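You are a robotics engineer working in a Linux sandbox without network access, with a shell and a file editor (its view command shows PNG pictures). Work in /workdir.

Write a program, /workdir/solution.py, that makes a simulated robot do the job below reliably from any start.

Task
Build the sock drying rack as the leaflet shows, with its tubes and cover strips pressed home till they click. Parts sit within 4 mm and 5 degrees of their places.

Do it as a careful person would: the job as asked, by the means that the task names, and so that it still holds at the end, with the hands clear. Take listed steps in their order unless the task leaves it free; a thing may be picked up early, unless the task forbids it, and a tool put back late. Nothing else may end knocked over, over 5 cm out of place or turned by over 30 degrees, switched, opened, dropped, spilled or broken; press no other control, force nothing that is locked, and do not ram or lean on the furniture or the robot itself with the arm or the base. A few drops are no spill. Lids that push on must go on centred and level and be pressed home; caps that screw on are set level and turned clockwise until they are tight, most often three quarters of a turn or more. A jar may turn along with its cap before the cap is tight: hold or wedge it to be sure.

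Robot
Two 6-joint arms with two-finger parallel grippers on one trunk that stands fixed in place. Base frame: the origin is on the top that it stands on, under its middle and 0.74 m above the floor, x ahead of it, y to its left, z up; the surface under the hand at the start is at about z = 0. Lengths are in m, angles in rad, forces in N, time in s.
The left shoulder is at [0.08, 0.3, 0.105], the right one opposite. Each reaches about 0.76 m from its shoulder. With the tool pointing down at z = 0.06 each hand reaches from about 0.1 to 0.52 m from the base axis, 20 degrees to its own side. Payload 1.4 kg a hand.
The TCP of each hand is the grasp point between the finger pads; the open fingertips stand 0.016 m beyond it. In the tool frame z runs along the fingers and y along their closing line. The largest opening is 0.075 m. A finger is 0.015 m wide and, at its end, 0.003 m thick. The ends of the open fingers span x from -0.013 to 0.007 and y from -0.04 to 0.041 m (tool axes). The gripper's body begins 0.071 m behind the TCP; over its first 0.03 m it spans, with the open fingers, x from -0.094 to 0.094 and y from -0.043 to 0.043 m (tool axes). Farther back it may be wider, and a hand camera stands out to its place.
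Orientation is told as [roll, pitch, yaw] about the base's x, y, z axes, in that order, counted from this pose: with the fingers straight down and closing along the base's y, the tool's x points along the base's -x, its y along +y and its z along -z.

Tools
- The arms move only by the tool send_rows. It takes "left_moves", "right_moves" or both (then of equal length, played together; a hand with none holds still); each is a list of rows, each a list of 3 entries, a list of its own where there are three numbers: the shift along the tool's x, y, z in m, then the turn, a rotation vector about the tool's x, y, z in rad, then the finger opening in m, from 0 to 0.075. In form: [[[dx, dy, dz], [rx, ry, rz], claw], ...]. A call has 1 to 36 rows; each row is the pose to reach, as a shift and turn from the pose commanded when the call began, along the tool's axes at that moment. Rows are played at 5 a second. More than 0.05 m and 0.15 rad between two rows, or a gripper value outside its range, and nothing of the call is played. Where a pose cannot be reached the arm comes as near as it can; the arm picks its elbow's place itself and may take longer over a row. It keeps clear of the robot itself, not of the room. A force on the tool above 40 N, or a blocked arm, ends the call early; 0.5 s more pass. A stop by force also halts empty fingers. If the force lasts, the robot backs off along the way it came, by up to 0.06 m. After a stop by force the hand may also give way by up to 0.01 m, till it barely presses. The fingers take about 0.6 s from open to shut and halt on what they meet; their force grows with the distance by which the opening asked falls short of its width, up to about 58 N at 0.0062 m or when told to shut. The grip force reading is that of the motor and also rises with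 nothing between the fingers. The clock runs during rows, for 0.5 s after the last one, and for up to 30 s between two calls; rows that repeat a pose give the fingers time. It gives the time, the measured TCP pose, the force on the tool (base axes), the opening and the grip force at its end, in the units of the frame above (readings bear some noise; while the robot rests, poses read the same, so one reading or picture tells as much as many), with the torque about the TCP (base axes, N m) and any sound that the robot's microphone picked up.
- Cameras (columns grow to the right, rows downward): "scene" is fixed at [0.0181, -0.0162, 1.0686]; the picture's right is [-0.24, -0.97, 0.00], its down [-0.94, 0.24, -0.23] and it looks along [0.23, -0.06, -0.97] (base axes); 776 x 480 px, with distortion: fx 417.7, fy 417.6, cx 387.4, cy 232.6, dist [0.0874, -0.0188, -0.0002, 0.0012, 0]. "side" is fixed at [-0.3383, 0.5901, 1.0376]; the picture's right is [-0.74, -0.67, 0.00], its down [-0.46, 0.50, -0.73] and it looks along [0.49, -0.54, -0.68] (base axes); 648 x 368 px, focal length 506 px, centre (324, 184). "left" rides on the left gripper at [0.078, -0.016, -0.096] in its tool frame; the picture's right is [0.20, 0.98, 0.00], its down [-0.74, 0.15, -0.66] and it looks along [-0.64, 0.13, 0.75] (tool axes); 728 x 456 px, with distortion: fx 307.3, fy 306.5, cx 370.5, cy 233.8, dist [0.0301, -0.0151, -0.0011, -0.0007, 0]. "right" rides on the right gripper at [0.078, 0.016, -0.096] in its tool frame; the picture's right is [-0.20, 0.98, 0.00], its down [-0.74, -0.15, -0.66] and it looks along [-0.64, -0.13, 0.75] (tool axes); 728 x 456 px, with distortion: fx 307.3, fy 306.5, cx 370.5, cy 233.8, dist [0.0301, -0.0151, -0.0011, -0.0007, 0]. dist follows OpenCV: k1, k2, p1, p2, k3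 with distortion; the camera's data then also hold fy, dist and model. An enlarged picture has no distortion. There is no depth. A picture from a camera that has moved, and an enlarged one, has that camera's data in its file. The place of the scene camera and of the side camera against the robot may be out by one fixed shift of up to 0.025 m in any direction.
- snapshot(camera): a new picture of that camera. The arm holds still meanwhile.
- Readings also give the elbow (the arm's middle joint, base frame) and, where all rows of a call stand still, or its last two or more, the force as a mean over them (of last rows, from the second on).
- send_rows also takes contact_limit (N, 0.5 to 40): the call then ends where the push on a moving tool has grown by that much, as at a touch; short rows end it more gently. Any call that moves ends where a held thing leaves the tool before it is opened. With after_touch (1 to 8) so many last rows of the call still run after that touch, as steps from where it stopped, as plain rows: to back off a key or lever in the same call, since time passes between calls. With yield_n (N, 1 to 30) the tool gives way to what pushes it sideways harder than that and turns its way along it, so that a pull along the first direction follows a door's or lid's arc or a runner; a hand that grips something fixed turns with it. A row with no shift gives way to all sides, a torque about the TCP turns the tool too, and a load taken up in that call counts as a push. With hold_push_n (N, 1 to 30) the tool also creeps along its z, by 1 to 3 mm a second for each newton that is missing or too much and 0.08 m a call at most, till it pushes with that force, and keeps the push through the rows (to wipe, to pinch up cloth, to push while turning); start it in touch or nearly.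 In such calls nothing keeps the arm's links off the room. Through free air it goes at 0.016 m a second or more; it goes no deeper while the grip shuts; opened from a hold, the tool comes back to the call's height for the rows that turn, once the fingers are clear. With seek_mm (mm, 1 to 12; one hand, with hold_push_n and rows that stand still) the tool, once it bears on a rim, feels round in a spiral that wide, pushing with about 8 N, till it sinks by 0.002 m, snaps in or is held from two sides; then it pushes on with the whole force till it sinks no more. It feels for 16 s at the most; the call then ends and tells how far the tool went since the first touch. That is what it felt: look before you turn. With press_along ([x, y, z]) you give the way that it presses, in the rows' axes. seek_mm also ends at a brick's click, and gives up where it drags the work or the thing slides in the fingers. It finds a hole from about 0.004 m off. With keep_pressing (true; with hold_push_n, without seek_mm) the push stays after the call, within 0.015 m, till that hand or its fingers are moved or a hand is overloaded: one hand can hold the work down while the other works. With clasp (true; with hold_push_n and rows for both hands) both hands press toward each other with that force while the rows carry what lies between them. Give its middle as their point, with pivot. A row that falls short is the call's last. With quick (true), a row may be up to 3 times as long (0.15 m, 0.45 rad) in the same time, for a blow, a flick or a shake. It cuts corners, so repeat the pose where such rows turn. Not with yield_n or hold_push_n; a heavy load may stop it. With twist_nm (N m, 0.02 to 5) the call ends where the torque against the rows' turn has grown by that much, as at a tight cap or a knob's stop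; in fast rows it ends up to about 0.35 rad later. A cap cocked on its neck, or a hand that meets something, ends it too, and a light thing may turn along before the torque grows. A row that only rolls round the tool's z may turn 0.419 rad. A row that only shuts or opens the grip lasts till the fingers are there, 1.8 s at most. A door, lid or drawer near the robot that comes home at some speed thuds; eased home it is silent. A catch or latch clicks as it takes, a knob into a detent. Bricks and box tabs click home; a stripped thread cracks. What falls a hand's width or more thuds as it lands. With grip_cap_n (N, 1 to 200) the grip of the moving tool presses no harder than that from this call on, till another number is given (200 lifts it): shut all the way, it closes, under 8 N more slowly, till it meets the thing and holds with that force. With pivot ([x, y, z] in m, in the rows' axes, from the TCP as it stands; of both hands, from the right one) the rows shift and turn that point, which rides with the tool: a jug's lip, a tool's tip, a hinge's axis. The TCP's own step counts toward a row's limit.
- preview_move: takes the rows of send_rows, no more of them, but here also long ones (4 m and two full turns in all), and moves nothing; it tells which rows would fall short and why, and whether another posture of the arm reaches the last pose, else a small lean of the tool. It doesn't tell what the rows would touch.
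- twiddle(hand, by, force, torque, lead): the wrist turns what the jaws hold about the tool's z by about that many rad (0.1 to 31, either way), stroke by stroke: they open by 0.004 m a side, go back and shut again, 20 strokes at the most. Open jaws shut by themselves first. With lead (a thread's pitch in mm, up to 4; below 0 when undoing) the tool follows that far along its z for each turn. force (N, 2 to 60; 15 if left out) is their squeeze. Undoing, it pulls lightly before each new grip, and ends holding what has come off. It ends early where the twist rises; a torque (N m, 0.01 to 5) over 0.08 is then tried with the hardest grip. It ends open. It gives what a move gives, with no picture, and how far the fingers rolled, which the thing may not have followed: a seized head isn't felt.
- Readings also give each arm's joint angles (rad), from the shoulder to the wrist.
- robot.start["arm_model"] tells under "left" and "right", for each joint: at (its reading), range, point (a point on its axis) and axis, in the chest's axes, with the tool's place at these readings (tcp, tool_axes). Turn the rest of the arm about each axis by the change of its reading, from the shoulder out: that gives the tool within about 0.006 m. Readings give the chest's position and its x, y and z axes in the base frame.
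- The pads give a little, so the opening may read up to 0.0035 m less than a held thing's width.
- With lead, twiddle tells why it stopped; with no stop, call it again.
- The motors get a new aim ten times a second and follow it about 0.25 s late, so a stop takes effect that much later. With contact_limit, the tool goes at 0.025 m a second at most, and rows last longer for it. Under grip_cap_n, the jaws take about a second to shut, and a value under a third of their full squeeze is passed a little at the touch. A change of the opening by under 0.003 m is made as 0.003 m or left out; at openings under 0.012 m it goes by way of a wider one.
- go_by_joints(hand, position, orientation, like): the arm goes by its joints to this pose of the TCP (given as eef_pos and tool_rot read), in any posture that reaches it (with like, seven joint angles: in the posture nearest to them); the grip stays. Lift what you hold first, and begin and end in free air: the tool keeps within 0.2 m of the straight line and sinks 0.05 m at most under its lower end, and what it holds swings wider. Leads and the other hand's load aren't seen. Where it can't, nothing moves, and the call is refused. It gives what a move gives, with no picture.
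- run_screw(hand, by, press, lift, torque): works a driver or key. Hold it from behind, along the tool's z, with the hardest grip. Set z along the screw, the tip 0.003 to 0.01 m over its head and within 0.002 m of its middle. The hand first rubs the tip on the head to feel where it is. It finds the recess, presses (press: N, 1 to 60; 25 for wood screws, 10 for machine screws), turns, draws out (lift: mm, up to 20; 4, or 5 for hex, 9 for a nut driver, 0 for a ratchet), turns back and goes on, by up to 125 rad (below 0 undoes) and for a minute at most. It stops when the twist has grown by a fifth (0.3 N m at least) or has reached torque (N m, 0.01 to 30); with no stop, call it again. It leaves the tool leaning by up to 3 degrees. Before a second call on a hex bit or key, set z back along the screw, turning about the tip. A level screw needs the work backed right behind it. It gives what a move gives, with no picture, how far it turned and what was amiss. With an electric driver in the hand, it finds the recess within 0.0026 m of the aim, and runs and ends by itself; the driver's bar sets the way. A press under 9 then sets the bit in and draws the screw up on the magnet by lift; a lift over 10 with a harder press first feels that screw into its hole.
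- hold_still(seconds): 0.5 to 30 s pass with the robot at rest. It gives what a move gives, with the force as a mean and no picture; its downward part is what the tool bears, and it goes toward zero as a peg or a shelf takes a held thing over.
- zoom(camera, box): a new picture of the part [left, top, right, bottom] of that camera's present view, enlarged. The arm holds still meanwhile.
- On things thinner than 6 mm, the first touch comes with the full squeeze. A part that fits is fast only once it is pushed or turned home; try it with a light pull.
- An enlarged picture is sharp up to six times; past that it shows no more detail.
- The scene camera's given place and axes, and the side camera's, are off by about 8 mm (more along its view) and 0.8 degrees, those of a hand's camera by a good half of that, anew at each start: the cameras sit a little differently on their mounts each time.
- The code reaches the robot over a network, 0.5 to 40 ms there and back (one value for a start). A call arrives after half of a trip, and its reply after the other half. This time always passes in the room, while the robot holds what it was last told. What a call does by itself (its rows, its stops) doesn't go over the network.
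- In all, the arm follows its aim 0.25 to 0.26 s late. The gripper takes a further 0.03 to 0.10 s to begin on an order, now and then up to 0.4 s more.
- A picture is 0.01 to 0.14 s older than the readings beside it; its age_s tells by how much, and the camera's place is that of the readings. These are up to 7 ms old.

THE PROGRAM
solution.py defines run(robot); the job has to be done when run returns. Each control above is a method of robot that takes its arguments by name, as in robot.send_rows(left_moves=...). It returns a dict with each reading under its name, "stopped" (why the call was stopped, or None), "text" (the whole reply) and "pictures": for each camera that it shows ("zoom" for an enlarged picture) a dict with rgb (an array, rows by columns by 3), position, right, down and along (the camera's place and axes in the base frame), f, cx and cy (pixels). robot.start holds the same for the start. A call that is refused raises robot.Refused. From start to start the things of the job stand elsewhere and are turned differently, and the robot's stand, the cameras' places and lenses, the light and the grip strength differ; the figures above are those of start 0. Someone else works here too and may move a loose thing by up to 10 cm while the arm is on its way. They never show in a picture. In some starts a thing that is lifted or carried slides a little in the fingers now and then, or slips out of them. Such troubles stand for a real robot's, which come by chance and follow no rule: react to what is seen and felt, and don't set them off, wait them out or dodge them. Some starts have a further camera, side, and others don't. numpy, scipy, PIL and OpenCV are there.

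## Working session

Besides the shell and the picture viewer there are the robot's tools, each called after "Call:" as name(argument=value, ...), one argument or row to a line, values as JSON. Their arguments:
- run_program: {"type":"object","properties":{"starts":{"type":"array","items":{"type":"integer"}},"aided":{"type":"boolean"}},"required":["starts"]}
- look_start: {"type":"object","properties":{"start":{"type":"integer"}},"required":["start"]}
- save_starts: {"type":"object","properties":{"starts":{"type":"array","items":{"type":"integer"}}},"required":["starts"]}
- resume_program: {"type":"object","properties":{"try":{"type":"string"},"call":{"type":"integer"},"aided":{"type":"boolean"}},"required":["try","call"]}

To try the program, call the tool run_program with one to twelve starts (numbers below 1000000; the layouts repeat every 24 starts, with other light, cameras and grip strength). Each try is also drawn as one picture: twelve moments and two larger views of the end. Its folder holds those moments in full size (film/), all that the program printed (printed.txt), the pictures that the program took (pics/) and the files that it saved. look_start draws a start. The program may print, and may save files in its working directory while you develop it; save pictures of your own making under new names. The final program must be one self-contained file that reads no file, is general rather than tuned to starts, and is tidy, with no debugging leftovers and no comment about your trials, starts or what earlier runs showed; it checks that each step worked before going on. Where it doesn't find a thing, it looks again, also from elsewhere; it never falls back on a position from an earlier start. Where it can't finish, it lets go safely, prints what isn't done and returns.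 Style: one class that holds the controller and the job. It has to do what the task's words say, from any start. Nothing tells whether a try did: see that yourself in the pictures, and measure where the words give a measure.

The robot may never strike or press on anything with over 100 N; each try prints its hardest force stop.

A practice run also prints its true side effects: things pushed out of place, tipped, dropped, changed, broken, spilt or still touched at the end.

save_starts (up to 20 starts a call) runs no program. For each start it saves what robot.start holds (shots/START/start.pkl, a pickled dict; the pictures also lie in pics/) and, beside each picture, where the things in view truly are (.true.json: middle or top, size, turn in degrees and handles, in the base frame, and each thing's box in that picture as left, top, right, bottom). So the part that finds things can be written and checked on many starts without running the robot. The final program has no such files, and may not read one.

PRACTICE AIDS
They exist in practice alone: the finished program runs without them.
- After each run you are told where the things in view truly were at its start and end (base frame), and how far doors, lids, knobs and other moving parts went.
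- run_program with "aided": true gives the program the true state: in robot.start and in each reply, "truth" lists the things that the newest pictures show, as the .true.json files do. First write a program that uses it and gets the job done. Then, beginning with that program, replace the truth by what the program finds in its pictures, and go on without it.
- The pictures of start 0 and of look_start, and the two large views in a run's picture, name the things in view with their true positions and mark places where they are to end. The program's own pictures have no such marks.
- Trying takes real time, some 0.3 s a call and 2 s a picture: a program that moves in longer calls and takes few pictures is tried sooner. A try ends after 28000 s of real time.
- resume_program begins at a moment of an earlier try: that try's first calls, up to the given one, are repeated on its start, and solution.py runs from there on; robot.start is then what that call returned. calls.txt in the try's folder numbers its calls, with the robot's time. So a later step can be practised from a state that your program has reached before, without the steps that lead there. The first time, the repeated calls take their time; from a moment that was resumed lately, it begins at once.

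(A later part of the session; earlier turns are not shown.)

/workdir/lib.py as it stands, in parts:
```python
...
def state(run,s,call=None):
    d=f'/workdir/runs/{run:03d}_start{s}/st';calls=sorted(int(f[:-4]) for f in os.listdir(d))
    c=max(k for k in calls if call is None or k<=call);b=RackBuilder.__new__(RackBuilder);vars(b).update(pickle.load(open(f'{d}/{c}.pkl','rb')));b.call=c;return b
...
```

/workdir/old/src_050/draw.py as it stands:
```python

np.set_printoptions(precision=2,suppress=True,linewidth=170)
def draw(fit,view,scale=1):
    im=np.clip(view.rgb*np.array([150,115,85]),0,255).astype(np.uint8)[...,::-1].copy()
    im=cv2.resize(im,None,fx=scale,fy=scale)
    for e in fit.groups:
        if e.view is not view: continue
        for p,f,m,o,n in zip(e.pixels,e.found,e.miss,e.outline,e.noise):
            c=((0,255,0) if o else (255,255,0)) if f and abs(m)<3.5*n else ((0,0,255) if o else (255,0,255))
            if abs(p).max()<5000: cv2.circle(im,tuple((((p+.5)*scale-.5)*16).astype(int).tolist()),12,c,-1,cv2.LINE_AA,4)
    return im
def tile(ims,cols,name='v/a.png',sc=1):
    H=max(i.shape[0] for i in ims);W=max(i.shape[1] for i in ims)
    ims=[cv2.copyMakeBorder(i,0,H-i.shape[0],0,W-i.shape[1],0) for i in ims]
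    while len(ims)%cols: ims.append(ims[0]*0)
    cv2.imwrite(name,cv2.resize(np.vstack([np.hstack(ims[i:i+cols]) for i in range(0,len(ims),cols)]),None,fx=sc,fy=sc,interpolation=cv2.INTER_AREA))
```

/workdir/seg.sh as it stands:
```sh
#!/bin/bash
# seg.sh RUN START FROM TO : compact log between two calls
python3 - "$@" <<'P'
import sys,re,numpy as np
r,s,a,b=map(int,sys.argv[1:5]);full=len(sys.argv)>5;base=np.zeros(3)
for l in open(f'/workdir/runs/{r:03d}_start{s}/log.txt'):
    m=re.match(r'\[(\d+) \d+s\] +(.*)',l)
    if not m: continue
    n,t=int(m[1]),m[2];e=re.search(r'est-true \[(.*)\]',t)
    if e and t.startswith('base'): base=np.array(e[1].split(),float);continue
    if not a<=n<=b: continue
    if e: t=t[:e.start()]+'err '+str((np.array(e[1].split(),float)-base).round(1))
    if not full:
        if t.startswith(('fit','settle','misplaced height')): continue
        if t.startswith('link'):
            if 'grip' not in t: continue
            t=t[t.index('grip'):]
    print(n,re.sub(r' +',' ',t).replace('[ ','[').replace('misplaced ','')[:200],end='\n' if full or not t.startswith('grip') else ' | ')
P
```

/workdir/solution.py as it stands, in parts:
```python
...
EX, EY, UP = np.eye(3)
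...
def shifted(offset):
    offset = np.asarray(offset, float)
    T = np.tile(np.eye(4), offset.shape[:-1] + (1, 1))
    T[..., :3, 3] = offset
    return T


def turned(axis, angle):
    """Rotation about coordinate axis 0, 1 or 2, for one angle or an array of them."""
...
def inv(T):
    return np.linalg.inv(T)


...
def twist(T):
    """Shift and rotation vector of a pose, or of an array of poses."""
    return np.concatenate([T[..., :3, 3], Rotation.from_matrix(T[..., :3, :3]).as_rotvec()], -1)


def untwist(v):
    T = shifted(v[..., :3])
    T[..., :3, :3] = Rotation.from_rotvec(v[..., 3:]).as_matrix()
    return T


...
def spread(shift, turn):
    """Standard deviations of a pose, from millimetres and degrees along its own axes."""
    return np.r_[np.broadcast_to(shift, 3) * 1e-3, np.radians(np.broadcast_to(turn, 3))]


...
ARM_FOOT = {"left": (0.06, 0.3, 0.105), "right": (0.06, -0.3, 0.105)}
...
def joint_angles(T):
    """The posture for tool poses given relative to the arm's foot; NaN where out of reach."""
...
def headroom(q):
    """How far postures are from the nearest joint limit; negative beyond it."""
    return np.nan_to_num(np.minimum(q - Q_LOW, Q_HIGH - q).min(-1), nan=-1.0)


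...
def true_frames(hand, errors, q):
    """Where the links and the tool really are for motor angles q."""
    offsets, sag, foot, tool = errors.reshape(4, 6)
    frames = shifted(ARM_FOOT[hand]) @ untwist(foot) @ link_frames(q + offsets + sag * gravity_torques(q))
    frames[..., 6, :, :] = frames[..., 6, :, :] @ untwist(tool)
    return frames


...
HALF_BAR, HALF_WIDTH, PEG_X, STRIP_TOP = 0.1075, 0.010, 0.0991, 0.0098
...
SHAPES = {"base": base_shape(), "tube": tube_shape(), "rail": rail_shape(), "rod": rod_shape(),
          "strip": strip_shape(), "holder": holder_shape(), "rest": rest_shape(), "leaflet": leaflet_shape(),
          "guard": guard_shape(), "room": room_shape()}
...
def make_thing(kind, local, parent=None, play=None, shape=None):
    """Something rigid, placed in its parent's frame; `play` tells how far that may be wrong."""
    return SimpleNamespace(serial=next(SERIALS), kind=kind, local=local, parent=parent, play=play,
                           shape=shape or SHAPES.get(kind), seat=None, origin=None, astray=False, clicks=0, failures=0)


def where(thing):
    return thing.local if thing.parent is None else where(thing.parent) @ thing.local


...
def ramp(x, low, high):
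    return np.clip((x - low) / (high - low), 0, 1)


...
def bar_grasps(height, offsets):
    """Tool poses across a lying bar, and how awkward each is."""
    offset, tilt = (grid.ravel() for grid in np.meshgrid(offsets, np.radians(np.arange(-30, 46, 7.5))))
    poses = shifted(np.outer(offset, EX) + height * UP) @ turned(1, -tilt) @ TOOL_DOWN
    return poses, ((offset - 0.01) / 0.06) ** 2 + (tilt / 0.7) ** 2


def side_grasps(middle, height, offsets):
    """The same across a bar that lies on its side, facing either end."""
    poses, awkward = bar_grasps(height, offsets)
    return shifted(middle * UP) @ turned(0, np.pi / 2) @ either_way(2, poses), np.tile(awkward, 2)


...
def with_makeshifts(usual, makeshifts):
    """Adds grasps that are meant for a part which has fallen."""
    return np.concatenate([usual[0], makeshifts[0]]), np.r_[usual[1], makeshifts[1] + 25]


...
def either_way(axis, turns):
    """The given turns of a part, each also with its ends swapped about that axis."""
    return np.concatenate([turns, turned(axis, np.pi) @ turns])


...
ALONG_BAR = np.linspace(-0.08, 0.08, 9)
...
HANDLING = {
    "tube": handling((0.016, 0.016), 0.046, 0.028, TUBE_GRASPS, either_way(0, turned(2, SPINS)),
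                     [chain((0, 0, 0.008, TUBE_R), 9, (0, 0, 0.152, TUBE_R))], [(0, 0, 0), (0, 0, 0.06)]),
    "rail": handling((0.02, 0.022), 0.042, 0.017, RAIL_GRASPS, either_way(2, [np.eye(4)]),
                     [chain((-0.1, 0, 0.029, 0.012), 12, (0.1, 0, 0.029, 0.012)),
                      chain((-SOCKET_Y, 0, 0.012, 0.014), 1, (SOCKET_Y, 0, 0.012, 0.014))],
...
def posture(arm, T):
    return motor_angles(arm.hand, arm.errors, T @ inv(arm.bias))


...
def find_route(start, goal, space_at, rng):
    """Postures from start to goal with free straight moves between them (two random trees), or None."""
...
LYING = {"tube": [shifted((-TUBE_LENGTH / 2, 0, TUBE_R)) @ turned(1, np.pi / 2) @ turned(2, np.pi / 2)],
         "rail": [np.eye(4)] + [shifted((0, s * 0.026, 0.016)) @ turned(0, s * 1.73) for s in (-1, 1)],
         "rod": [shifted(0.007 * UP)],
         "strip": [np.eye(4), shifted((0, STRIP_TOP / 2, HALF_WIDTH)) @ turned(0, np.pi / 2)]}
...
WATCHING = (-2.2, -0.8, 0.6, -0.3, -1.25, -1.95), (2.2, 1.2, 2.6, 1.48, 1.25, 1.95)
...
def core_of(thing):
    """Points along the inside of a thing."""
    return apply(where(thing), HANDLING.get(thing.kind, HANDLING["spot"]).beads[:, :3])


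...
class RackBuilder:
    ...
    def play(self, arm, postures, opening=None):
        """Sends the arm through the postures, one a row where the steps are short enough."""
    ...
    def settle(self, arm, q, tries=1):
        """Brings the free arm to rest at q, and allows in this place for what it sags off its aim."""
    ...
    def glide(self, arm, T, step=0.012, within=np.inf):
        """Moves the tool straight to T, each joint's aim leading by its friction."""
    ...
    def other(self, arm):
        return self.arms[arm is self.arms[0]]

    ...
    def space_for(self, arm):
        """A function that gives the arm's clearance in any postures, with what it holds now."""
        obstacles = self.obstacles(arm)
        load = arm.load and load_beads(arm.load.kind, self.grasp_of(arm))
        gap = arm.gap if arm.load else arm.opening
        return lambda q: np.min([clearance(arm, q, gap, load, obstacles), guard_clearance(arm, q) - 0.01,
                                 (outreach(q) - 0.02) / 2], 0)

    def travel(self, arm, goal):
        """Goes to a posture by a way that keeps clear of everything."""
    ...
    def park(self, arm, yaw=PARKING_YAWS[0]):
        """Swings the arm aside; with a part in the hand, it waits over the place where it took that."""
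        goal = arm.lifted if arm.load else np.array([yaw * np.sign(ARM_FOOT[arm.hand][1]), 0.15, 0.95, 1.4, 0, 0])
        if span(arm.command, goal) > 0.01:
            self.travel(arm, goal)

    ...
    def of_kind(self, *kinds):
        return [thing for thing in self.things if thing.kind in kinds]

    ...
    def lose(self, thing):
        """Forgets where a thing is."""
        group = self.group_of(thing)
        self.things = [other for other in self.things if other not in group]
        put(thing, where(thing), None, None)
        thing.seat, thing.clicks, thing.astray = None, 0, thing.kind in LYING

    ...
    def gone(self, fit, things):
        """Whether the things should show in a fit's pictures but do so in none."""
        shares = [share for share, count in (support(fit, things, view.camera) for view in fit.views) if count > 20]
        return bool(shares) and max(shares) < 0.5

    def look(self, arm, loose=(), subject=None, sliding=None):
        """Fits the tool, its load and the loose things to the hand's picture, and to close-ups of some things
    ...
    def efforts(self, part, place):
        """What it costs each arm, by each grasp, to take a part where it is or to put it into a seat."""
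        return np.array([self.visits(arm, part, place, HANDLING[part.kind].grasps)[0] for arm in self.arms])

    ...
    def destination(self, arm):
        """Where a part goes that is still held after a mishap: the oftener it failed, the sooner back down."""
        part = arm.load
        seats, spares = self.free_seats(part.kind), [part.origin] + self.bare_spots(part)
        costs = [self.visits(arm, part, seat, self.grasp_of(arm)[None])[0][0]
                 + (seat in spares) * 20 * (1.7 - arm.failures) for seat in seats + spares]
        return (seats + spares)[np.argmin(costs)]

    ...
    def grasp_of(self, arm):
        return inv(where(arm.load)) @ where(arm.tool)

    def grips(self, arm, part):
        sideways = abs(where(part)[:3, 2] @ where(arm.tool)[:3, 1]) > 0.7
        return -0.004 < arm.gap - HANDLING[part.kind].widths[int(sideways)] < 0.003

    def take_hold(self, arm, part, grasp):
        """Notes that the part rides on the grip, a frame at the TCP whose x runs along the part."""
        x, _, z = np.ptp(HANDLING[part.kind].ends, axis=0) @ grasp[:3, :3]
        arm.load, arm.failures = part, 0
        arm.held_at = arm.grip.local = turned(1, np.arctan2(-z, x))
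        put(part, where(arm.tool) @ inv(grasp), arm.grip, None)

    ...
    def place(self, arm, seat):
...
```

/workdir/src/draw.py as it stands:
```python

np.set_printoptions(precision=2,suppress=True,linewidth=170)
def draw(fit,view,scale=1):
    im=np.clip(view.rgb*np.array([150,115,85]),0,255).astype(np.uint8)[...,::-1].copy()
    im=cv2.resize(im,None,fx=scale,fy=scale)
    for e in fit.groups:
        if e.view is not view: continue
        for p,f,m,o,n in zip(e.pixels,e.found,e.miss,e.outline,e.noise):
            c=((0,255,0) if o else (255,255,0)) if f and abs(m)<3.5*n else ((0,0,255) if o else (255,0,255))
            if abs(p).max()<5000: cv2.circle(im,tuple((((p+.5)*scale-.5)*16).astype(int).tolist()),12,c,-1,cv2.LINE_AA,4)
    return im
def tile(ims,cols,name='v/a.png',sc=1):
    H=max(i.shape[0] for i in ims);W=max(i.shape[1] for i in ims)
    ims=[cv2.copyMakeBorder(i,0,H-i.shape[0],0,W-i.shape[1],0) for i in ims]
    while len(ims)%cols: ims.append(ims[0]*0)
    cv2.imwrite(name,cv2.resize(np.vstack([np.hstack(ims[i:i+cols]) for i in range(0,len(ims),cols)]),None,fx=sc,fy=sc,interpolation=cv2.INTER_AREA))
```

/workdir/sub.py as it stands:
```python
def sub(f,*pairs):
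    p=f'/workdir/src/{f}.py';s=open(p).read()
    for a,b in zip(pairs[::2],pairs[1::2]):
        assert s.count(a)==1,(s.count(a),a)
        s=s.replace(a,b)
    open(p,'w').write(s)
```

```bash
cd /workdir && python3 - <<'E'
import cv2,numpy as np
a=cv2.imread('runs/052_start7052/pics/760_zoom.png');print(a.shape)
b=cv2.imread('runs/052_start7052/pics/746_zoom.png');c=cv2.imread('runs/052_start7052/pics/657_zoom.png')
H=480
cv2.imwrite('v/a.png',np.hstack([cv2.resize(x,(int(x.shape[1]*H/x.shape[0]),H)) for x in (a,b)]))
E
ls exp; cat exp/jam.py
```

```text
(481, 776, 3)
descend.py
drop.py
e1.py
jam.py
pres.pkl
preview.py
probe2.py
short.py
tubes.py
w0.pkl
w1.pkl
w10.pkl
w100.pkl
w1000.pkl
w1001.pkl
w1002.pkl
w1003.pkl
w1004.pkl
w1005.pkl
w1006.pkl
w1007.pkl
w1008.pkl
w1009.pkl
w1010.pkl
w1011.pkl
w1012.pkl
w1013.pkl
w1014.pkl
w1015.pkl
w1016.pkl
w1017.pkl
w1018.pkl
w1019.pkl
w102.pkl
w1020.pkl
w1021.pkl
w1022.pkl
w1023.pkl
w1024.pkl
w1025.pkl
w1026.pkl
w1027.pkl
w1028.pkl
w1029.pkl
w1030.pkl
w1031.pkl
w1032.pkl
w1033.pkl
w1034.pkl
w1035.pkl
w1036.pkl
w1037.pkl
w1038.pkl
w1039.pkl
w104.pkl
w1040.pkl
w1041.pkl
w1042.pkl
w1043.pkl
w1044.pkl
w1045.pkl
w1046.pkl
w1047.pkl
w106.pkl
w108.pkl
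w109.pkl
w11.pkl
w115.pkl
w117.pkl
w118.pkl
w12.pkl
w13.pkl
w14.pkl
w15.pkl
w16.pkl
w17.pkl
w18.pkl
w19.pkl
w2.pkl
w20.pkl
w21.pkl
w22.pkl
w23.pkl
w3.pkl
w4.pkl
w5.pkl
w6.pkl
w7.pkl
w8.pkl
w9.pkl
w96.pkl
w98.pkl
w99.pkl

# grips the second tube askew at its first try
def askew(s,r,a,loose=(),*k,**kw):
    if len(loose)==2 and loose[1] is s.kit[6] and loose[0].failures==0 and not getattr(DEV,'jammed',0):
        p=loose[0];T=where(p);DEV.true_local=p.local;p.local=inv(where(p.parent))@shifted(T[:3,3])@turned(0,.095)@turned(1,-.095)@shifted(-T[:3,3])@T
wrap('look',askew)
wrap('lift',before=lambda s,a,h:(setattr(a.load.origin,'local',shifted(a.load.origin.local[:3,3])),say('!! LIFT',len(h))))
wrap('release',lambda s,r,a,seat:(truly(s,'released',s.part),seat.parent is s.kit[6] and setattr(DEV,'jammed',1)))
```

View /workdir/v/a.png

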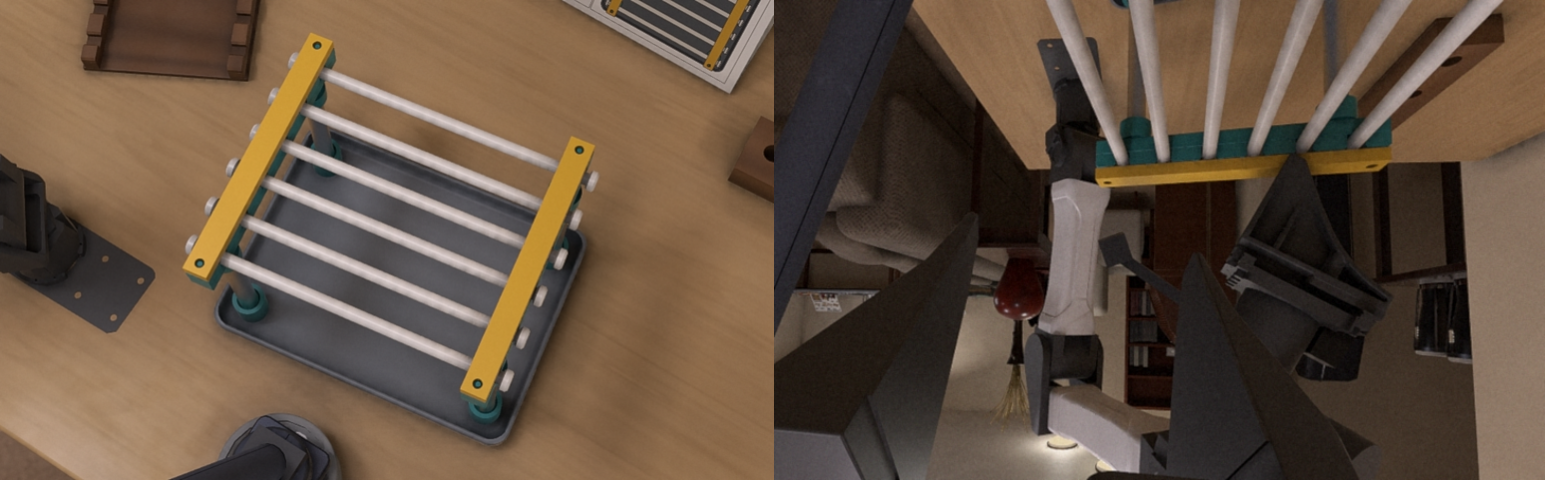

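```bash
cd /workdir && grep -h 'does not click' runs/028_start505/printed.txt runs/048_start5/printed.txt; grep -n 'does not click' runs/028_start505/log.txt | cut -c1-200; PYTHONPATH=. python3 - <<'E'
from sub import sub
sub('shapes','''                           shape=shape or SHAPES.get(kind), seat=None, origin=None, astray=False, clicks=0, failures=0)
''','''                           shape=shape or SHAPES.get(kind), seat=None, origin=None, astray=False, inverted=False,
                           clicks=0, failures=0)
''')
sub('plan','''STRIP_GRASPS = with_makeshifts(bar_grasps(0.0175, ALONG_BAR), side_grasps(STRIP_TOP / 2, 0.0175, ALONG_BAR[::2]))
''','''FLAT_GRASPS = bar_grasps(0.0175, ALONG_BAR)
STRIP_GRASPS = with_makeshifts(FLAT_GRASPS, side_grasps(STRIP_TOP / 2, 0.0175, ALONG_BAR[::2]))
FACE_DOWN = either_way(2, [shifted(STRIP_TOP * UP) @ turned(0, np.pi)])  # the two ways to turn a strip over
''')
sub('main','''        thing.seat, thing.clicks, thing.astray = None, 0, thing.kind in LYING
''','''        thing.seat, thing.clicks, thing.astray, thing.inverted = None, 0, thing.kind in LYING, False
''',
'''WIDEST_TURN =''','''MEETING = np.array([0.36, 0, 0.3])  # about where one hand passes a part to the other
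WIDEST_TURN =''',
'''    # ------------------------------------------------------------ handling parts
''','''    def offering(self, giver, grasps):
        """The posture in which a held part leaves the other hand the most of these grasps."""
        q = self.rng.uniform(*WATCHING, (30000, 6))
        poses = true_frames(giver.hand, giver.errors, q)[:, 6] @ inv(self.grasp_of(giver))
        near = np.flatnonzero(np.linalg.norm(poses[:, :3, 3] - MEETING, axis=1) < 0.13)
        near = near[self.space_for(giver)(q[near]) > 0.05]
        room = headroom(joint_angles(inv(shifted(ARM_FOOT[self.other(giver).hand])) @ poses[near, None] @ grasps))
        return q[near[np.argmax((room > 0.3).sum(1))]]

    # ------------------------------------------------------------ handling parts
''',
'''        self.glide(arm, where(part) @ turn @ grasp, within=0.002)
        miss = twist(inv(where(part) @ turn @ grasp) @ where(arm.tool))
        self.play(arm, [arm.q] * 3, 0)
        part.origin = make_thing("seat", part.local, part.parent)
        if not self.grips(arm, part):
            self.in_vain.append(core_of(part).mean(0))
            self.lose(part)
            raise RuntimeError(f"the fingers missed the {part.kind}")
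        self.take_hold(arm, part, grasp @ untwist(miss * (1, 0, 1, 0, 1, 0)))
''','''        part.origin = make_thing("seat", part.local, part.parent)
        if not self.seize(arm, part, turn, grasp):
            self.in_vain.append(core_of(part).mean(0))
            self.lose(part)
            raise RuntimeError(f"the fingers missed the {part.kind}")
''',
'''    def pick(self, arm, part, grasp):
''','''    def seize(self, arm, part, turn, grasp):
        """Moves in, shuts the fingers on a part and tells whether they hold it."""
        self.glide(arm, where(part) @ turn @ grasp, within=0.002)
        miss = twist(inv(where(part) @ turn @ grasp) @ where(arm.tool))
        self.play(arm, [arm.q] * 3, 0)
        if self.grips(arm, part):
            self.take_hold(arm, part, grasp @ untwist(miss * (1, 0, 1, 0, 1, 0)))
        return arm.load is part

    def pick(self, arm, part, grasp):
''',
'''    def look_at_work(self, arm, seat, sliding=None):
''','''    def turn_over(self, giver):
        """Passes the held strip to the other hand, which takes it by its other face; returns that arm."""
        taker, part, (grasps, awkward) = self.other(giver), giver.load, FLAT_GRASPS
        behind = FACE_DOWN[:, None] @ grasps
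        turns, choices = np.nonzero(np.abs(behind[..., 0, 3] - self.grasp_of(giver)[0, 3]) > 0.075)
        self.travel(giver, self.offering(giver, behind[turns, choices]))
        self.look(giver, (), [part], giver.grip)
        taker.opening, T = 0.055, where(part) @ behind[turns, choices]
        ready, there = posture(taker, T @ shifted(-0.05 * UP)), posture(taker, T)
        room, space = np.minimum(headroom(ready), headroom(there)), self.space_for(taker)
        able = np.flatnonzero(room > 0.1)
        able = able[(space(ready[able]) > 0.01) & (space(there[able]) > 0.002)]
        best = able[np.argmin((awkward[choices] + 5 * ramp(room, 0.35, 0.1))[able])]
        self.travel(taker, ready[best])
        self.settle(taker, ready[best])
        part.play = spread(3, 1.5)
        if self.gone(self.look(taker, [part], [part]), [part]):
            raise RuntimeError("the strip does not show between the hands")
        if self.seize(taker, part, FACE_DOWN[turns[best]], grasps[choices[best]]):
            giver.load, part.inverted, taker.lifted = None, False, ready[best]
        opener = self.other(taker) if taker.load else taker
        self.play(opener, [opener.q] * 3, 0.055)
        self.glide(taker, T[best] @ shifted(-0.05 * UP))
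        if giver.load:
            raise RuntimeError("the other hand missed the strip")
        self.park(giver)
        return taker

    def look_at_work(self, arm, seat, sliding=None):
''',
'''        """Presses on a seated part, at one spot after the other, till it clicks."""
''','''        """Presses on a seated part, at one spot after the other, till it clicks.
        A strip that has fallen and will not click is upside down, which does not show."""
''',
'''        if not part.clicks:
            raise RuntimeError(f"the {part.kind} does not click")
''','''        if not part.clicks:
            if part.kind == "strip" and part.astray:
                part.seat, part.inverted = None, True
            raise RuntimeError(f"the {part.kind} does not click")
''',
'''            self.seat = self.destination(loaded[0])
            self.place(loaded[0], self.seat)
''','''            arm = self.turn_over(loaded[0]) if self.part.inverted else loaded[0]
            self.seat = self.destination(arm)
            self.place(arm, self.seat)
''',
'''            self.pick(arm, self.part, grasp)
            self.place(arm, self.seat)
''','''            self.pick(arm, self.part, grasp)
            if not self.part.inverted:
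                self.place(arm, self.seat)
''')
E
cat > t56.py <<'E'
# reach of the hand-over on saved end states
from lib import *
import glob
from multiprocessing import Pool
def one(a):
    run,s=a;out=[]
    for k in range(2):
        b=state(run,s);b.rng=np.random.default_rng(s+k)
        for t in b.kit: t.inverted=False
        b.in_vain=[]
        strips=[t for t in b.of_kind('strip') if t.seat]
        if len(strips)<2: return f'{s} unfinished'
        part=strips[k];part.seat=None;part.clicks=0;part.failures=2;part.astray=True
        take=b.efforts(part,part)+HANDLING['strip'].awkward
        side,g=np.unravel_index(take.argmin(),take.shape);giver=b.arms[side];taker=b.other(giver)
        def pose(a,q):
            a.q=q;a.bias=np.eye(4);F=true_frames(a.hand,a.errors,q)
            for i,l in a.links.items(): l.local=F[i]
        b.take_hold(giver,part,HANDLING['strip'].grasps[g]);giver.gap=.02;t0=time.time()
        grasps,awkward=FLAT_GRASPS;behind=FACE_DOWN[:,None]@grasps
        turns,choices=np.nonzero(np.abs(behind[...,0,3]-b.grasp_of(giver)[0,3])>.075)
        q=b.offering(giver,behind[turns,choices]);pose(giver,q)
        taker.opening,T=.055,where(part)@behind[turns,choices]
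        ready,there=posture(taker,T@shifted(-.05*UP)),posture(taker,T)
        room,space=np.minimum(headroom(ready),headroom(there)),b.space_for(taker)
        able=np.flatnonzero(room>.1);n=len(able)
        able=able[(space(ready[able])>.01)&(space(there[able])>.002)]
        if not len(able): out.append(f'{s} {giver.hand} take {take.min():.1f} NONE of {n}');continue
        best=able[np.argmin((awkward[choices]+5*ramp(room,.35,.1))[able])]
        route=find_route(taker.q,ready[best],space,b.rng)
        out.append(f'{s} {giver.hand[0]} take {take.min():.1f} x{b.grasp_of(giver)[0,3]:.2f} able {len(able)}/{n} x{behind[turns,choices][best,0,3]:.2f} at {where(part)[:3,3].round(2)} nz {where(part)[2,2]:.2f} qg {q.round(1)} qt {there[best].round(1)} route {route and len(route)} {time.time()-t0:.1f}s')
    return '\n'.join(out)
if __name__=='__main__':
    with Pool(4) as p: print('\n'.join(p.map(one,[(29,s) for s in range(420,432)]+[(30,s) for s in(600,601,602,603,604,606,608,609,610)])))
E
python3 t56.py; nproc
```

```text
the strip does not click
the tube does not click
2443:[1342 2417s] !! TROUBLE RuntimeError: the strip does not click IN ['assemble', 'advance', 'press_with_fingertips']
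420 r take 1.3 x0.04 able 7/62 x-0.04 at [ 0.27 -0.04  0.3 ] nz 0.20 qg [ 0.3 -0.2  2.   0.2 -1.1  1.1] qt [-1.4 -0.3  2.5 -0.9 -0.5  1.6] route 3 0.7s
420 r take 1.2 x0.00 able 19/28 x-0.08 at [ 0.3  -0.06  0.33] nz -0.05 qg [ 0.3 -0.6  2.3 -0.1 -0.8  1.7] qt [-1.  -0.5  2.2 -0.1  0.5  1.4] route 2 0.4s
421 l take 3.2 x0.06 able 26/58 x-0.02 at [0.36 0.02 0.4 ] nz 0.32 qg [-0.2  0.1  1.2  0.4  0.9 -1. ] qt [ 0.6  0.   2.1 -1.  -0.8 -1.5] route 2 0.5s
421 left take 5.5 NONE of 88
422 right take 9.5 NONE of 90
422 right take 7.1 NONE of 76
423 r take 1.0 x-0.00 able 17/38 x0.08 at [ 0.28 -0.08  0.36] nz 0.21 qg [ 0.1 -0.4  2.   0.2 -1.2  1. ] qt [-0.6 -0.1  2.1 -0.7  0.5 -1.5] route 2 0.3s
423 r take 0.9 x-0.00 able 30/32 x0.08 at [0.4  0.08 0.31] nz 0.17 qg [ 0.5  0.4  1.4 -0.  -1.2  1. ] qt [-0.1  0.   2.2 -0.9  0.8 -1.6] route 2 0.5s
424 r take 1.5 x0.00 able 1/35 x0.08 at [ 0.48 -0.02  0.28] nz 0.26 qg [ 0.3  0.6  1.1  0.6 -1.2  0.8] qt [-0.2  0.5  1.9 -1.3  0.8 -1.9] route 3 0.6s
424 l take 1.5 x0.02 able 22/40 x-0.06 at [ 0.41 -0.03  0.38] nz 0.15 qg [-0.4  0.3  1.2  0.1  1.2 -1.2] qt [ 0.9 -0.3  2.2 -0.5 -0.1 -1.7] route 3 0.5s
425 l take 1.4 x-0.04 able 36/43 x0.04 at [ 0.36 -0.03  0.39] nz 0.36 qg [-0.5  0.5  0.7  1.2  1.2 -0.6] qt [ 0.6 -0.4  2.4 -0.8 -0.2 -1.5] route 2 0.4s
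425 r take 1.6 x-0.04 able 52/60 x0.04 at [ 0.27 -0.04  0.28] nz 0.15 qg [ 0.2 -0.5  2.4 -0.  -1.2  1.2] qt [-0.7 -0.2  2.4 -0.9  0.6 -1.6] route 3 0.6s
426 r take 1.8 x-0.04 able 43/50 x0.04 at [0.33 0.08 0.34] nz 0.24 qg [ 0.5  0.2  1.4  0.6 -1.2  0.9] qt [-0.2 -0.5  2.5 -0.8  0.6 -1.7] route 2 0.5s
426 r take 0.9 x0.00 able 24/26 x0.08 at [0.34 0.02 0.39] nz 0.22 qg [ 0.4 -0.1  1.7  0.1 -1.   1.1] qt [-0.3  0.   1.9 -0.7  0.8 -1.6] route 2 0.4s
427 r take 6.7 x0.02 able 3/35 x-0.06 at [ 0.37 -0.05  0.4 ] nz -0.07 qg [ 0.3 -0.2  1.9 -0.2 -0.8  1.6] qt [-0.8 -0.2  1.8  0.1  0.3 -1.5] route 2 0.5s
427 l take 4.7 x-0.08 able 64/74 x0.00 at [ 0.31 -0.05  0.38] nz -0.09 qg [-0.6 -0.4  2.1 -0.1  0.8 -1.7] qt [ 0.3 -0.5  2.1  0.1 -0.7  1.6] route 2 0.4s
428 r take 1.5 x0.04 able 34/59 x-0.04 at [ 0.31 -0.12  0.32] nz 0.11 qg [-0.  -0.4  2.2 -0.3 -1.2  1.4] qt [-1.2 -0.2  2.3 -0.7  0.3  1.7] route 2 0.5s
428 left take 1.9 NONE of 77
429 l take 1.4 x0.04 able 29/49 x-0.04 at [0.41 0.02 0.4 ] nz 0.16 qg [-0.3  0.3  1.1  0.4  1.1 -1.3] qt [ 0.7 -0.3  2.1 -0.4 -0.5 -1.4] route 2 0.5s
429 l take 4.1 x0.00 able 8/31 x-0.08 at [0.43 0.02 0.31] nz 0.13 qg [-0.4 -0.1  1.9  0.1  1.   1.8] qt [ 0.4  0.1  2.1 -0.8 -0.8 -1.3] route 2 0.4s
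430 l take 1.9 x0.02 able 4/42 x-0.06 at [ 0.35 -0.02  0.39] nz 0.32 qg [-0.4  0.2  1.1  0.8  1.  -0.9] qt [ 1.2 -0.3  2.3 -0.8  0.4 -1.7] route 6 1.2s
430 l take 1.2 x0.04 able 18/44 x-0.04 at [0.28 0.01 0.4 ] nz -0.19 qg [-0.4 -0.4  2.2 -0.2  0.6 -1.9] qt [ 0.9 -0.4  1.7  0.5 -0.7 -1.4] route 2 0.3s
431 r take 1.2 x0.02 able 7/18 x-0.06 at [0.27 0.   0.29] nz 0.14 qg [ 0.6 -0.2  2.2 -0.2 -0.8  1.4] qt [-1.5 -0.5  2.5 -0.6 -0.8  1.5] route 8 1.1s
431 l take 1.2 x0.04 able 18/28 x-0.04 at [0.28 0.04 0.38] nz 0.00 qg [-0.2 -0.2  1.7  0.6  1.1 -1.6] qt [ 1.  -0.4  1.9  0.  -0.3 -1. ] route 2 0.4s
600 right take 4.5 NONE of 37
600 r take 2.4 x0.04 able 3/57 x-0.04 at [ 0.31 -0.04  0.29] nz 0.17 qg [ 0.3 -0.1  2.  -0.1 -0.9  1.2] qt [-1.2 -0.3  2.5 -0.8 -0.8 -1.7] route 6 0.7s
601 l take 3.7 x-0.06 able 8/80 x0.08 at [0.29 0.05 0.37] nz 0.07 qg [-0.4 -0.2  1.8  0.3  1.1  1.8] qt [ 1.4 -0.4  2.1 -0.3  0.2 -1.4] route 3 1.3s
601 l take 6.1 x0.00 able 10/37 x-0.08 at [0.34 0.02 0.4 ] nz -0.08 qg [-0.4 -0.3  2.  -0.3  1.2  1.4] qt [ 0.3 -0.1  1.7 -0.  -0.8  1.6] route 2 0.5s
602 l take 1.5 x-0.00 able 10/36 x-0.08 at [0.37 0.04 0.38] nz -0.08 qg [-0.4 -0.3  2.  -0.3  1.2  1.4] qt [ 0.3  0.   1.7 -0.  -0.8  1.6] route 2 0.4s
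602 l take 1.1 x0.04 able 56/58 x-0.04 at [ 0.33 -0.01  0.33] nz 0.19 qg [-0.5  0.3  1.3  0.4  1.2 -1.1] qt [ 1.2 -0.4  2.4 -0.6  0.5 -1.6] route 5 1.0s
603 r take 1.6 x-0.00 able 18/39 x-0.08 at [ 0.34 -0.09  0.34] nz 0.32 qg [ 0.1 -0.1  1.5  0.9 -1.2  0.6] qt [-1.3  0.   2.2 -0.9 -0.4  1.6] route 4 2.5s
603 r take 1.4 x0.04 able 27/28 x-0.04 at [0.35 0.01 0.39] nz -0.04 qg [ 0.3  0.2  1.3  0.6 -1.2  1.6] qt [-0.8 -0.3  1.7  0.2  0.4  0.9] route 2 0.3s
604 l take 1.7 x-0.04 able 45/54 x0.04 at [0.28 0.03 0.35] nz 0.34 qg [-0.2 -0.4  1.9  0.5  1.1 -0.9] qt [ 0.6 -0.1  2.2 -1.  -0.6  1.6] route 2 0.3s
604 r take 1.8 x-0.04 able 38/45 x0.04 at [0.36 0.02 0.42] nz 0.10 qg [ 0.4  0.1  1.4  0.4 -1.   1.4] qt [-0.5 -0.4  2.  -0.2  0.6  1.4] route 2 0.4s
606 r take 1.2 x0.04 able 41/51 x-0.04 at [ 0.29 -0.07  0.37] nz 0.38 qg [ 0.2  0.   1.2  1.1 -1.1  0.8] qt [-1.2 -0.3  2.4 -0.9  0.   1.5] route 3 1.5s
606 r take 0.8 x0.00 able 25/36 x0.08 at [ 0.35 -0.09  0.36] nz 0.13 qg [ 0.1 -0.2  2.  -0.2 -1.2  1.4] qt [-0.5  0.2  1.6 -0.5  0.8 -1.5] route 2 0.2s
608 l take 1.3 x-0.04 able 44/51 x0.04 at [0.26 0.06 0.29] nz 0.14 qg [-0.2 -0.6  2.3  0.3  1.2 -1.3] qt [ 0.7 -0.2  2.5 -0.9 -0.4  1.7] route 2 0.4s
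608 l take 1.7 x0.06 able 3/79 x-0.02 at [0.4  0.07 0.34] nz 0.27 qg [-0.1  0.4  1.1  0.7  1.2 -0.9] qt [ 0.9 -0.   2.2 -1.   0.3  1.6] route 2 0.2s
609 l take 1.2 x0.00 able 1/27 x0.08 at [0.33 0.04 0.28] nz 0.26 qg [-0.3  0.   1.8  0.4  1.2 -0.8] qt [ 0.4  0.2  2.3 -1.3 -0.7  1.8] route 2 0.2s
609 r take 1.6 x0.04 able 17/50 x-0.04 at [ 0.41 -0.09  0.36] nz 0.15 qg [ 0.1  0.1  1.5 -0.1 -1.2  1.3] qt [-0.8  0.1  2.  -0.7  0.6  1.7] route 2 0.2s
610 r take 1.5 x0.04 able 28/46 x-0.04 at [0.32 0.01 0.41] nz 0.09 qg [ 0.4 -0.1  1.7  0.1 -0.8  1.5] qt [-0.7 -0.5  2.1 -0.2  0.8  1.6] route 2 0.3s
610 r take 2.1 x0.00 able 24/29 x-0.08 at [0.42 0.01 0.34] nz 0.20 qg [ 0.3  0.1  1.5  0.2 -0.9  1.3] qt [-0.8 -0.4  2.4 -0.7  0.4  1.5] route 2 0.4s
2
```

```bash
cd /workdir && ./seg.sh 28 505 1255 1400 | grep -E 'PLACED|PRESS|press|TEXT|!!|strip true|PICK' | cut -c1-170 | head -60; sed -i 's/^MEETING = np.array(\[0.36, 0, 0.3\])/MEETING = np.array([0.36, 0, 0.4])/' src/main.py; python3 t56.py | cut -c1-75
```

```text
1255 strip true [483. 488. 5.] tilt 0 err [5.1 -2.4 -1.2]
1267 strip true [476. 251. 232.] tilt 14 err [3.8 -2.4 -1. ]
1271 strip true [467. 245. 210.] tilt 9 err [3. -2.3 -0.9]
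1275 strip true [468. 245. 214.] tilt 9 err [2.3 -1.9 -0.6]
1278 press 6 [-0.3 1.1 0.2 10. 3.6 2.2] F [2.71, 0.15, 8.97]
1280 press 6 [0.8 0.5 -0.1 5.7 -2.5 3.5] F [2.57, 0.66, 9.22]
1283 strip true [469. 246. 196.] tilt 9 err [2.6 -2.3 -0.8]
1289 strip true [470. 246. 195.] tilt 0 err [1.6 -2.2 -0.5]
1289 ==== PLACED strip [-0.4 -0.6 6. ]
1295 strip true [247. 222. 194.] tilt 0 err [1. 2.2 1.1]
1295 strip true [470. 246. 195.] tilt 0 err [1.6 -2.1 -0.5]
1295 ==== PRESS
1299 strip true [470. 246. 195.] tilt 0 err [1.1 -2.4 -0.4]
1302 press 14 [-3.4 -2. -6.5 -5.8 26.2 -1.9] F [0.02, 0.21, 11.33]
1303 press 22 [-5.2 -1.8 -9.4 -2.4 40. -2.6] F [-1.26, 0.2, 19.74]
1304 press 28 [-5.7 -2. -14.2 0.3 57.8 -4.2] F [0.65, -0.34, 26.36]
1305 press 34 [-5.9 -2.5 -15.3 -0.4 61.7 -4.2] F [-0.13, 0.3, 31.41]
1310 strip true [469. 246. 195.] tilt 0 err [1.5 -2.5 -0.1]
1314 press 14 [-3.1 -0.4 -6.5 2.4 27.7 -2.8] F [-0.28, -0.16, 12.31]
1315 press 22 [-5.2 0.2 -9.6 8.2 45. -4.3] F [-0.74, 0.51, 19.86]
1316 press 28 [-5.5 -0.5 -14.7 12.7 58.1 -4.9] F [0.37, 0.23, 25.59]
1317 press 34 [-6.1 -1. -15.9 13.6 64.3 -6.7] F [0.4, -0.03, 31.5]
1322 strip true [469. 246. 195.] tilt 0 err [2.2 -2.1 -0.3]
1325 press 14 [-3.1 -0.5 -7.7 -3.5 32.8 0.7] F [0.77, 0.54, 12.81]
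1326 press 22 [-5.2 -1.1 -10.9 -6.1 46.8 -1.2] F [-0.21, 0.07, 20.33]
1327 press 28 [-6.2 -1.8 -15.7 -5.3 67.7 -1.6] F [0.45, 0.26, 26.02]
1328 press 34 [-6.6 -1.5 -16.7 -6.4 70.4 -2.6] F [0.11, 0.24, 32.32]
1333 strip true [469. 246. 195.] tilt 0 err [2. -2. -0.2]
1337 press 14 [-1.7 1.3 -7.9 7.1 30.6 2.4] F [0.39, -0.37, 11.95]
1338 press 22 [-4.9 1.2 -11.1 8.7 48.6 2.5] F [-0.26, -0.04, 20.8]
1339 press 28 [-4.8 1.3 -15.7 10. 63.9 0.9] F [0.77, -0.07, 24.67]
1340 press 34 [-4.8 1.7 -16.9 11.6 65. 1.4] F [1.19, -0.08, 31.1]
1342 !! TROUBLE RuntimeError: the strip does not click IN ['assemble', 'advance', 'press_with_fingertips']
1346 strip true [246. 222. 194.] tilt 0 err [1.7 2.3 1.1]
1346 strip true [469. 246. 195.] tilt 0 err [2.1 -2.4 -0.2]
1346 ==== PRESS
1349 strip true [469. 246. 195.] tilt 0 err [2.1 -2.2 -0.2]
1354 press 14 [-2.7 2.3 -9.1 9.3 35.1 5.2] F [-0.72, -0.6, 10.62]
1355 TEXT send_rows ['heard: snap']
1355 press 22 [-4.2 3. -13.1 13. 48.4 6.9] F [0.83, -1.29, 18.52]
1360 strip true [246. 222. 194.] tilt 0 err [1.4 2.4 1. ]
1360 strip true [469. 246. 194.] tilt 0 err [1.8 -2. 0.8]
420 r take 1.3 x0.04 able 12/61 x-0.04 at [ 0.34 -0.08  0.44] nz 0.03 qg [ 
420 r take 1.2 x0.00 able 19/37 x0.08 at [ 0.27 -0.08  0.39] nz 0.00 qg [ 0
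421 l take 3.2 x0.06 able 34/76 x-0.02 at [0.26 0.05 0.42] nz 0.05 qg [-0.2
421 left take 5.5 NONE of 88
422 right take 9.5 NONE of 102
422 right take 7.1 NONE of 106
423 r take 1.0 x-0.00 able 17/38 x0.08 at [ 0.28 -0.08  0.36] nz 0.21 qg [ 
423 r take 0.9 x-0.00 able 30/32 x0.08 at [0.4  0.08 0.31] nz 0.17 qg [ 0.5
424 r take 1.5 x-0.00 able 15/37 x0.08 at [ 0.32 -0.07  0.45] nz -0.16 qg [
424 l take 1.5 x0.02 able 18/44 x-0.06 at [0.33 0.05 0.45] nz 0.28 qg [-0.2
425 l take 1.4 x-0.04 able 36/43 x0.04 at [ 0.36 -0.03  0.39] nz 0.36 qg [-
425 r take 1.6 x-0.04 able 51/58 x0.04 at [ 0.33 -0.01  0.48] nz 0.37 qg [ 
426 r take 1.8 x-0.04 able 50/57 x0.04 at [ 0.25 -0.06  0.42] nz 0.12 qg [ 
426 r take 0.9 x0.00 able 28/33 x-0.08 at [ 0.29 -0.09  0.43] nz 0.47 qg [ 
427 r take 6.7 x0.02 able 3/40 x-0.06 at [ 0.31 -0.01  0.5 ] nz 0.31 qg [ 0
427 l take 4.7 x-0.08 able 89/99 x0.00 at [0.3  0.06 0.4 ] nz 0.27 qg [-0.1
428 r take 1.5 x0.04 able 36/55 x-0.04 at [0.43 0.   0.46] nz -0.07 qg [ 0.
428 left take 1.9 NONE of 77
429 l take 1.4 x0.04 able 32/58 x-0.04 at [0.31 0.12 0.41] nz 0.02 qg [-0. 
429 l take 4.1 x0.00 able 11/34 x-0.08 at [ 0.29 -0.03  0.42] nz 0.13 qg [-
430 l take 1.9 x0.02 able 4/42 x-0.06 at [ 0.35 -0.02  0.39] nz 0.32 qg [-0
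430 l take 1.2 x0.04 able 23/58 x-0.04 at [0.44 0.02 0.45] nz -0.12 qg [-0.
431 r take 1.2 x0.02 able 15/37 x-0.06 at [0.3  0.   0.36] nz 0.15 qg [ 0.5
431 l take 1.2 x0.04 able 29/42 x-0.04 at [0.39 0.1  0.46] nz -0.14 qg [ 0.
600 right take 4.5 NONE of 37
600 r take 2.4 x0.04 able 3/60 x-0.04 at [0.34 0.02 0.46] nz -0.02 qg [ 0.4
601 l take 3.7 x-0.06 able 8/80 x0.08 at [0.29 0.05 0.37] nz 0.07 qg [-0.4 
601 l take 6.1 x0.00 able 10/37 x-0.08 at [0.34 0.02 0.4 ] nz -0.08 qg [-0.
602 l take 1.5 x-0.00 able 10/36 x-0.08 at [0.26 0.06 0.44] nz 0.08 qg [-0.
602 l take 1.1 x0.04 able 56/58 x-0.04 at [ 0.33 -0.01  0.33] nz 0.19 qg [-
603 r take 1.6 x-0.00 able 18/39 x-0.08 at [ 0.34 -0.09  0.34] nz 0.32 qg [
603 r take 1.4 x0.04 able 36/36 x-0.04 at [ 0.4  -0.09  0.44] nz 0.16 qg [ 
604 l take 1.7 x-0.04 able 45/54 x0.04 at [0.28 0.03 0.35] nz 0.34 qg [-0.2
604 r take 1.8 x-0.04 able 43/50 x0.04 at [0.34 0.09 0.45] nz -0.08 qg [ 0.
606 r take 1.2 x0.04 able 35/57 x-0.04 at [ 0.25 -0.01  0.43] nz -0.10 qg [
606 r take 0.8 x0.00 able 17/34 x0.08 at [ 0.25 -0.    0.44] nz 0.10 qg [ 0
608 l take 1.3 x-0.04 able 36/43 x0.04 at [0.31 0.08 0.49] nz -0.07 qg [-0.
608 l take 1.7 x0.06 able 3/79 x-0.02 at [0.4  0.07 0.34] nz 0.27 qg [-0.1 
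609 l take 1.2 x0.00 able 23/28 x0.08 at [ 0.28 -0.03  0.49] nz 0.24 qg [-0
609 r take 1.6 x0.04 able 20/62 x-0.04 at [ 0.31 -0.02  0.48] nz 0.09 qg [ 
610 r take 1.5 x0.04 able 32/62 x-0.04 at [ 0.32 -0.02  0.47] nz 0.13 qg [ 
610 r take 2.1 x0.00 able 31/37 x0.08 at [ 0.34 -0.02  0.5 ] nz -0.01 qg [ 
```

```bash
cd /workdir && python3 - <<'E'
s=open('t56.py').read()
s=s.replace("able=able[(space(ready","a0=able;able=able[(space(ready")
s=s.replace("NONE of {n}')","NONE of {n} x{b.grasp_of(giver)[0,3]:.2f} z{b.grasp_of(giver)[:3,2].round(2)} ready {space(ready[a0]).max():.3f} there {space(there[a0]).max():.3f}')")
open('t56.py','w').write(s)
E
python3 t56.py | grep NONE
```

```text
421 left take 5.5 NONE of 88 x0.06 z[ 0.71  0.   -0.71] ready 0.040 there 0.000
422 right take 9.5 NONE of 102 x0.08 z[ 0.71  0.   -0.71] ready 0.034 there -0.008
422 right take 7.1 NONE of 106 x0.08 z[ 0.61 -0.   -0.79] ready 0.043 there 0.002
428 left take 1.9 NONE of 77 x0.06 z[ 0.61 -0.   -0.79] ready 0.039 there -0.002
600 right take 4.5 NONE of 37 x0.02 z[ 0.71 -0.   -0.71] ready 0.033 there -0.004
```

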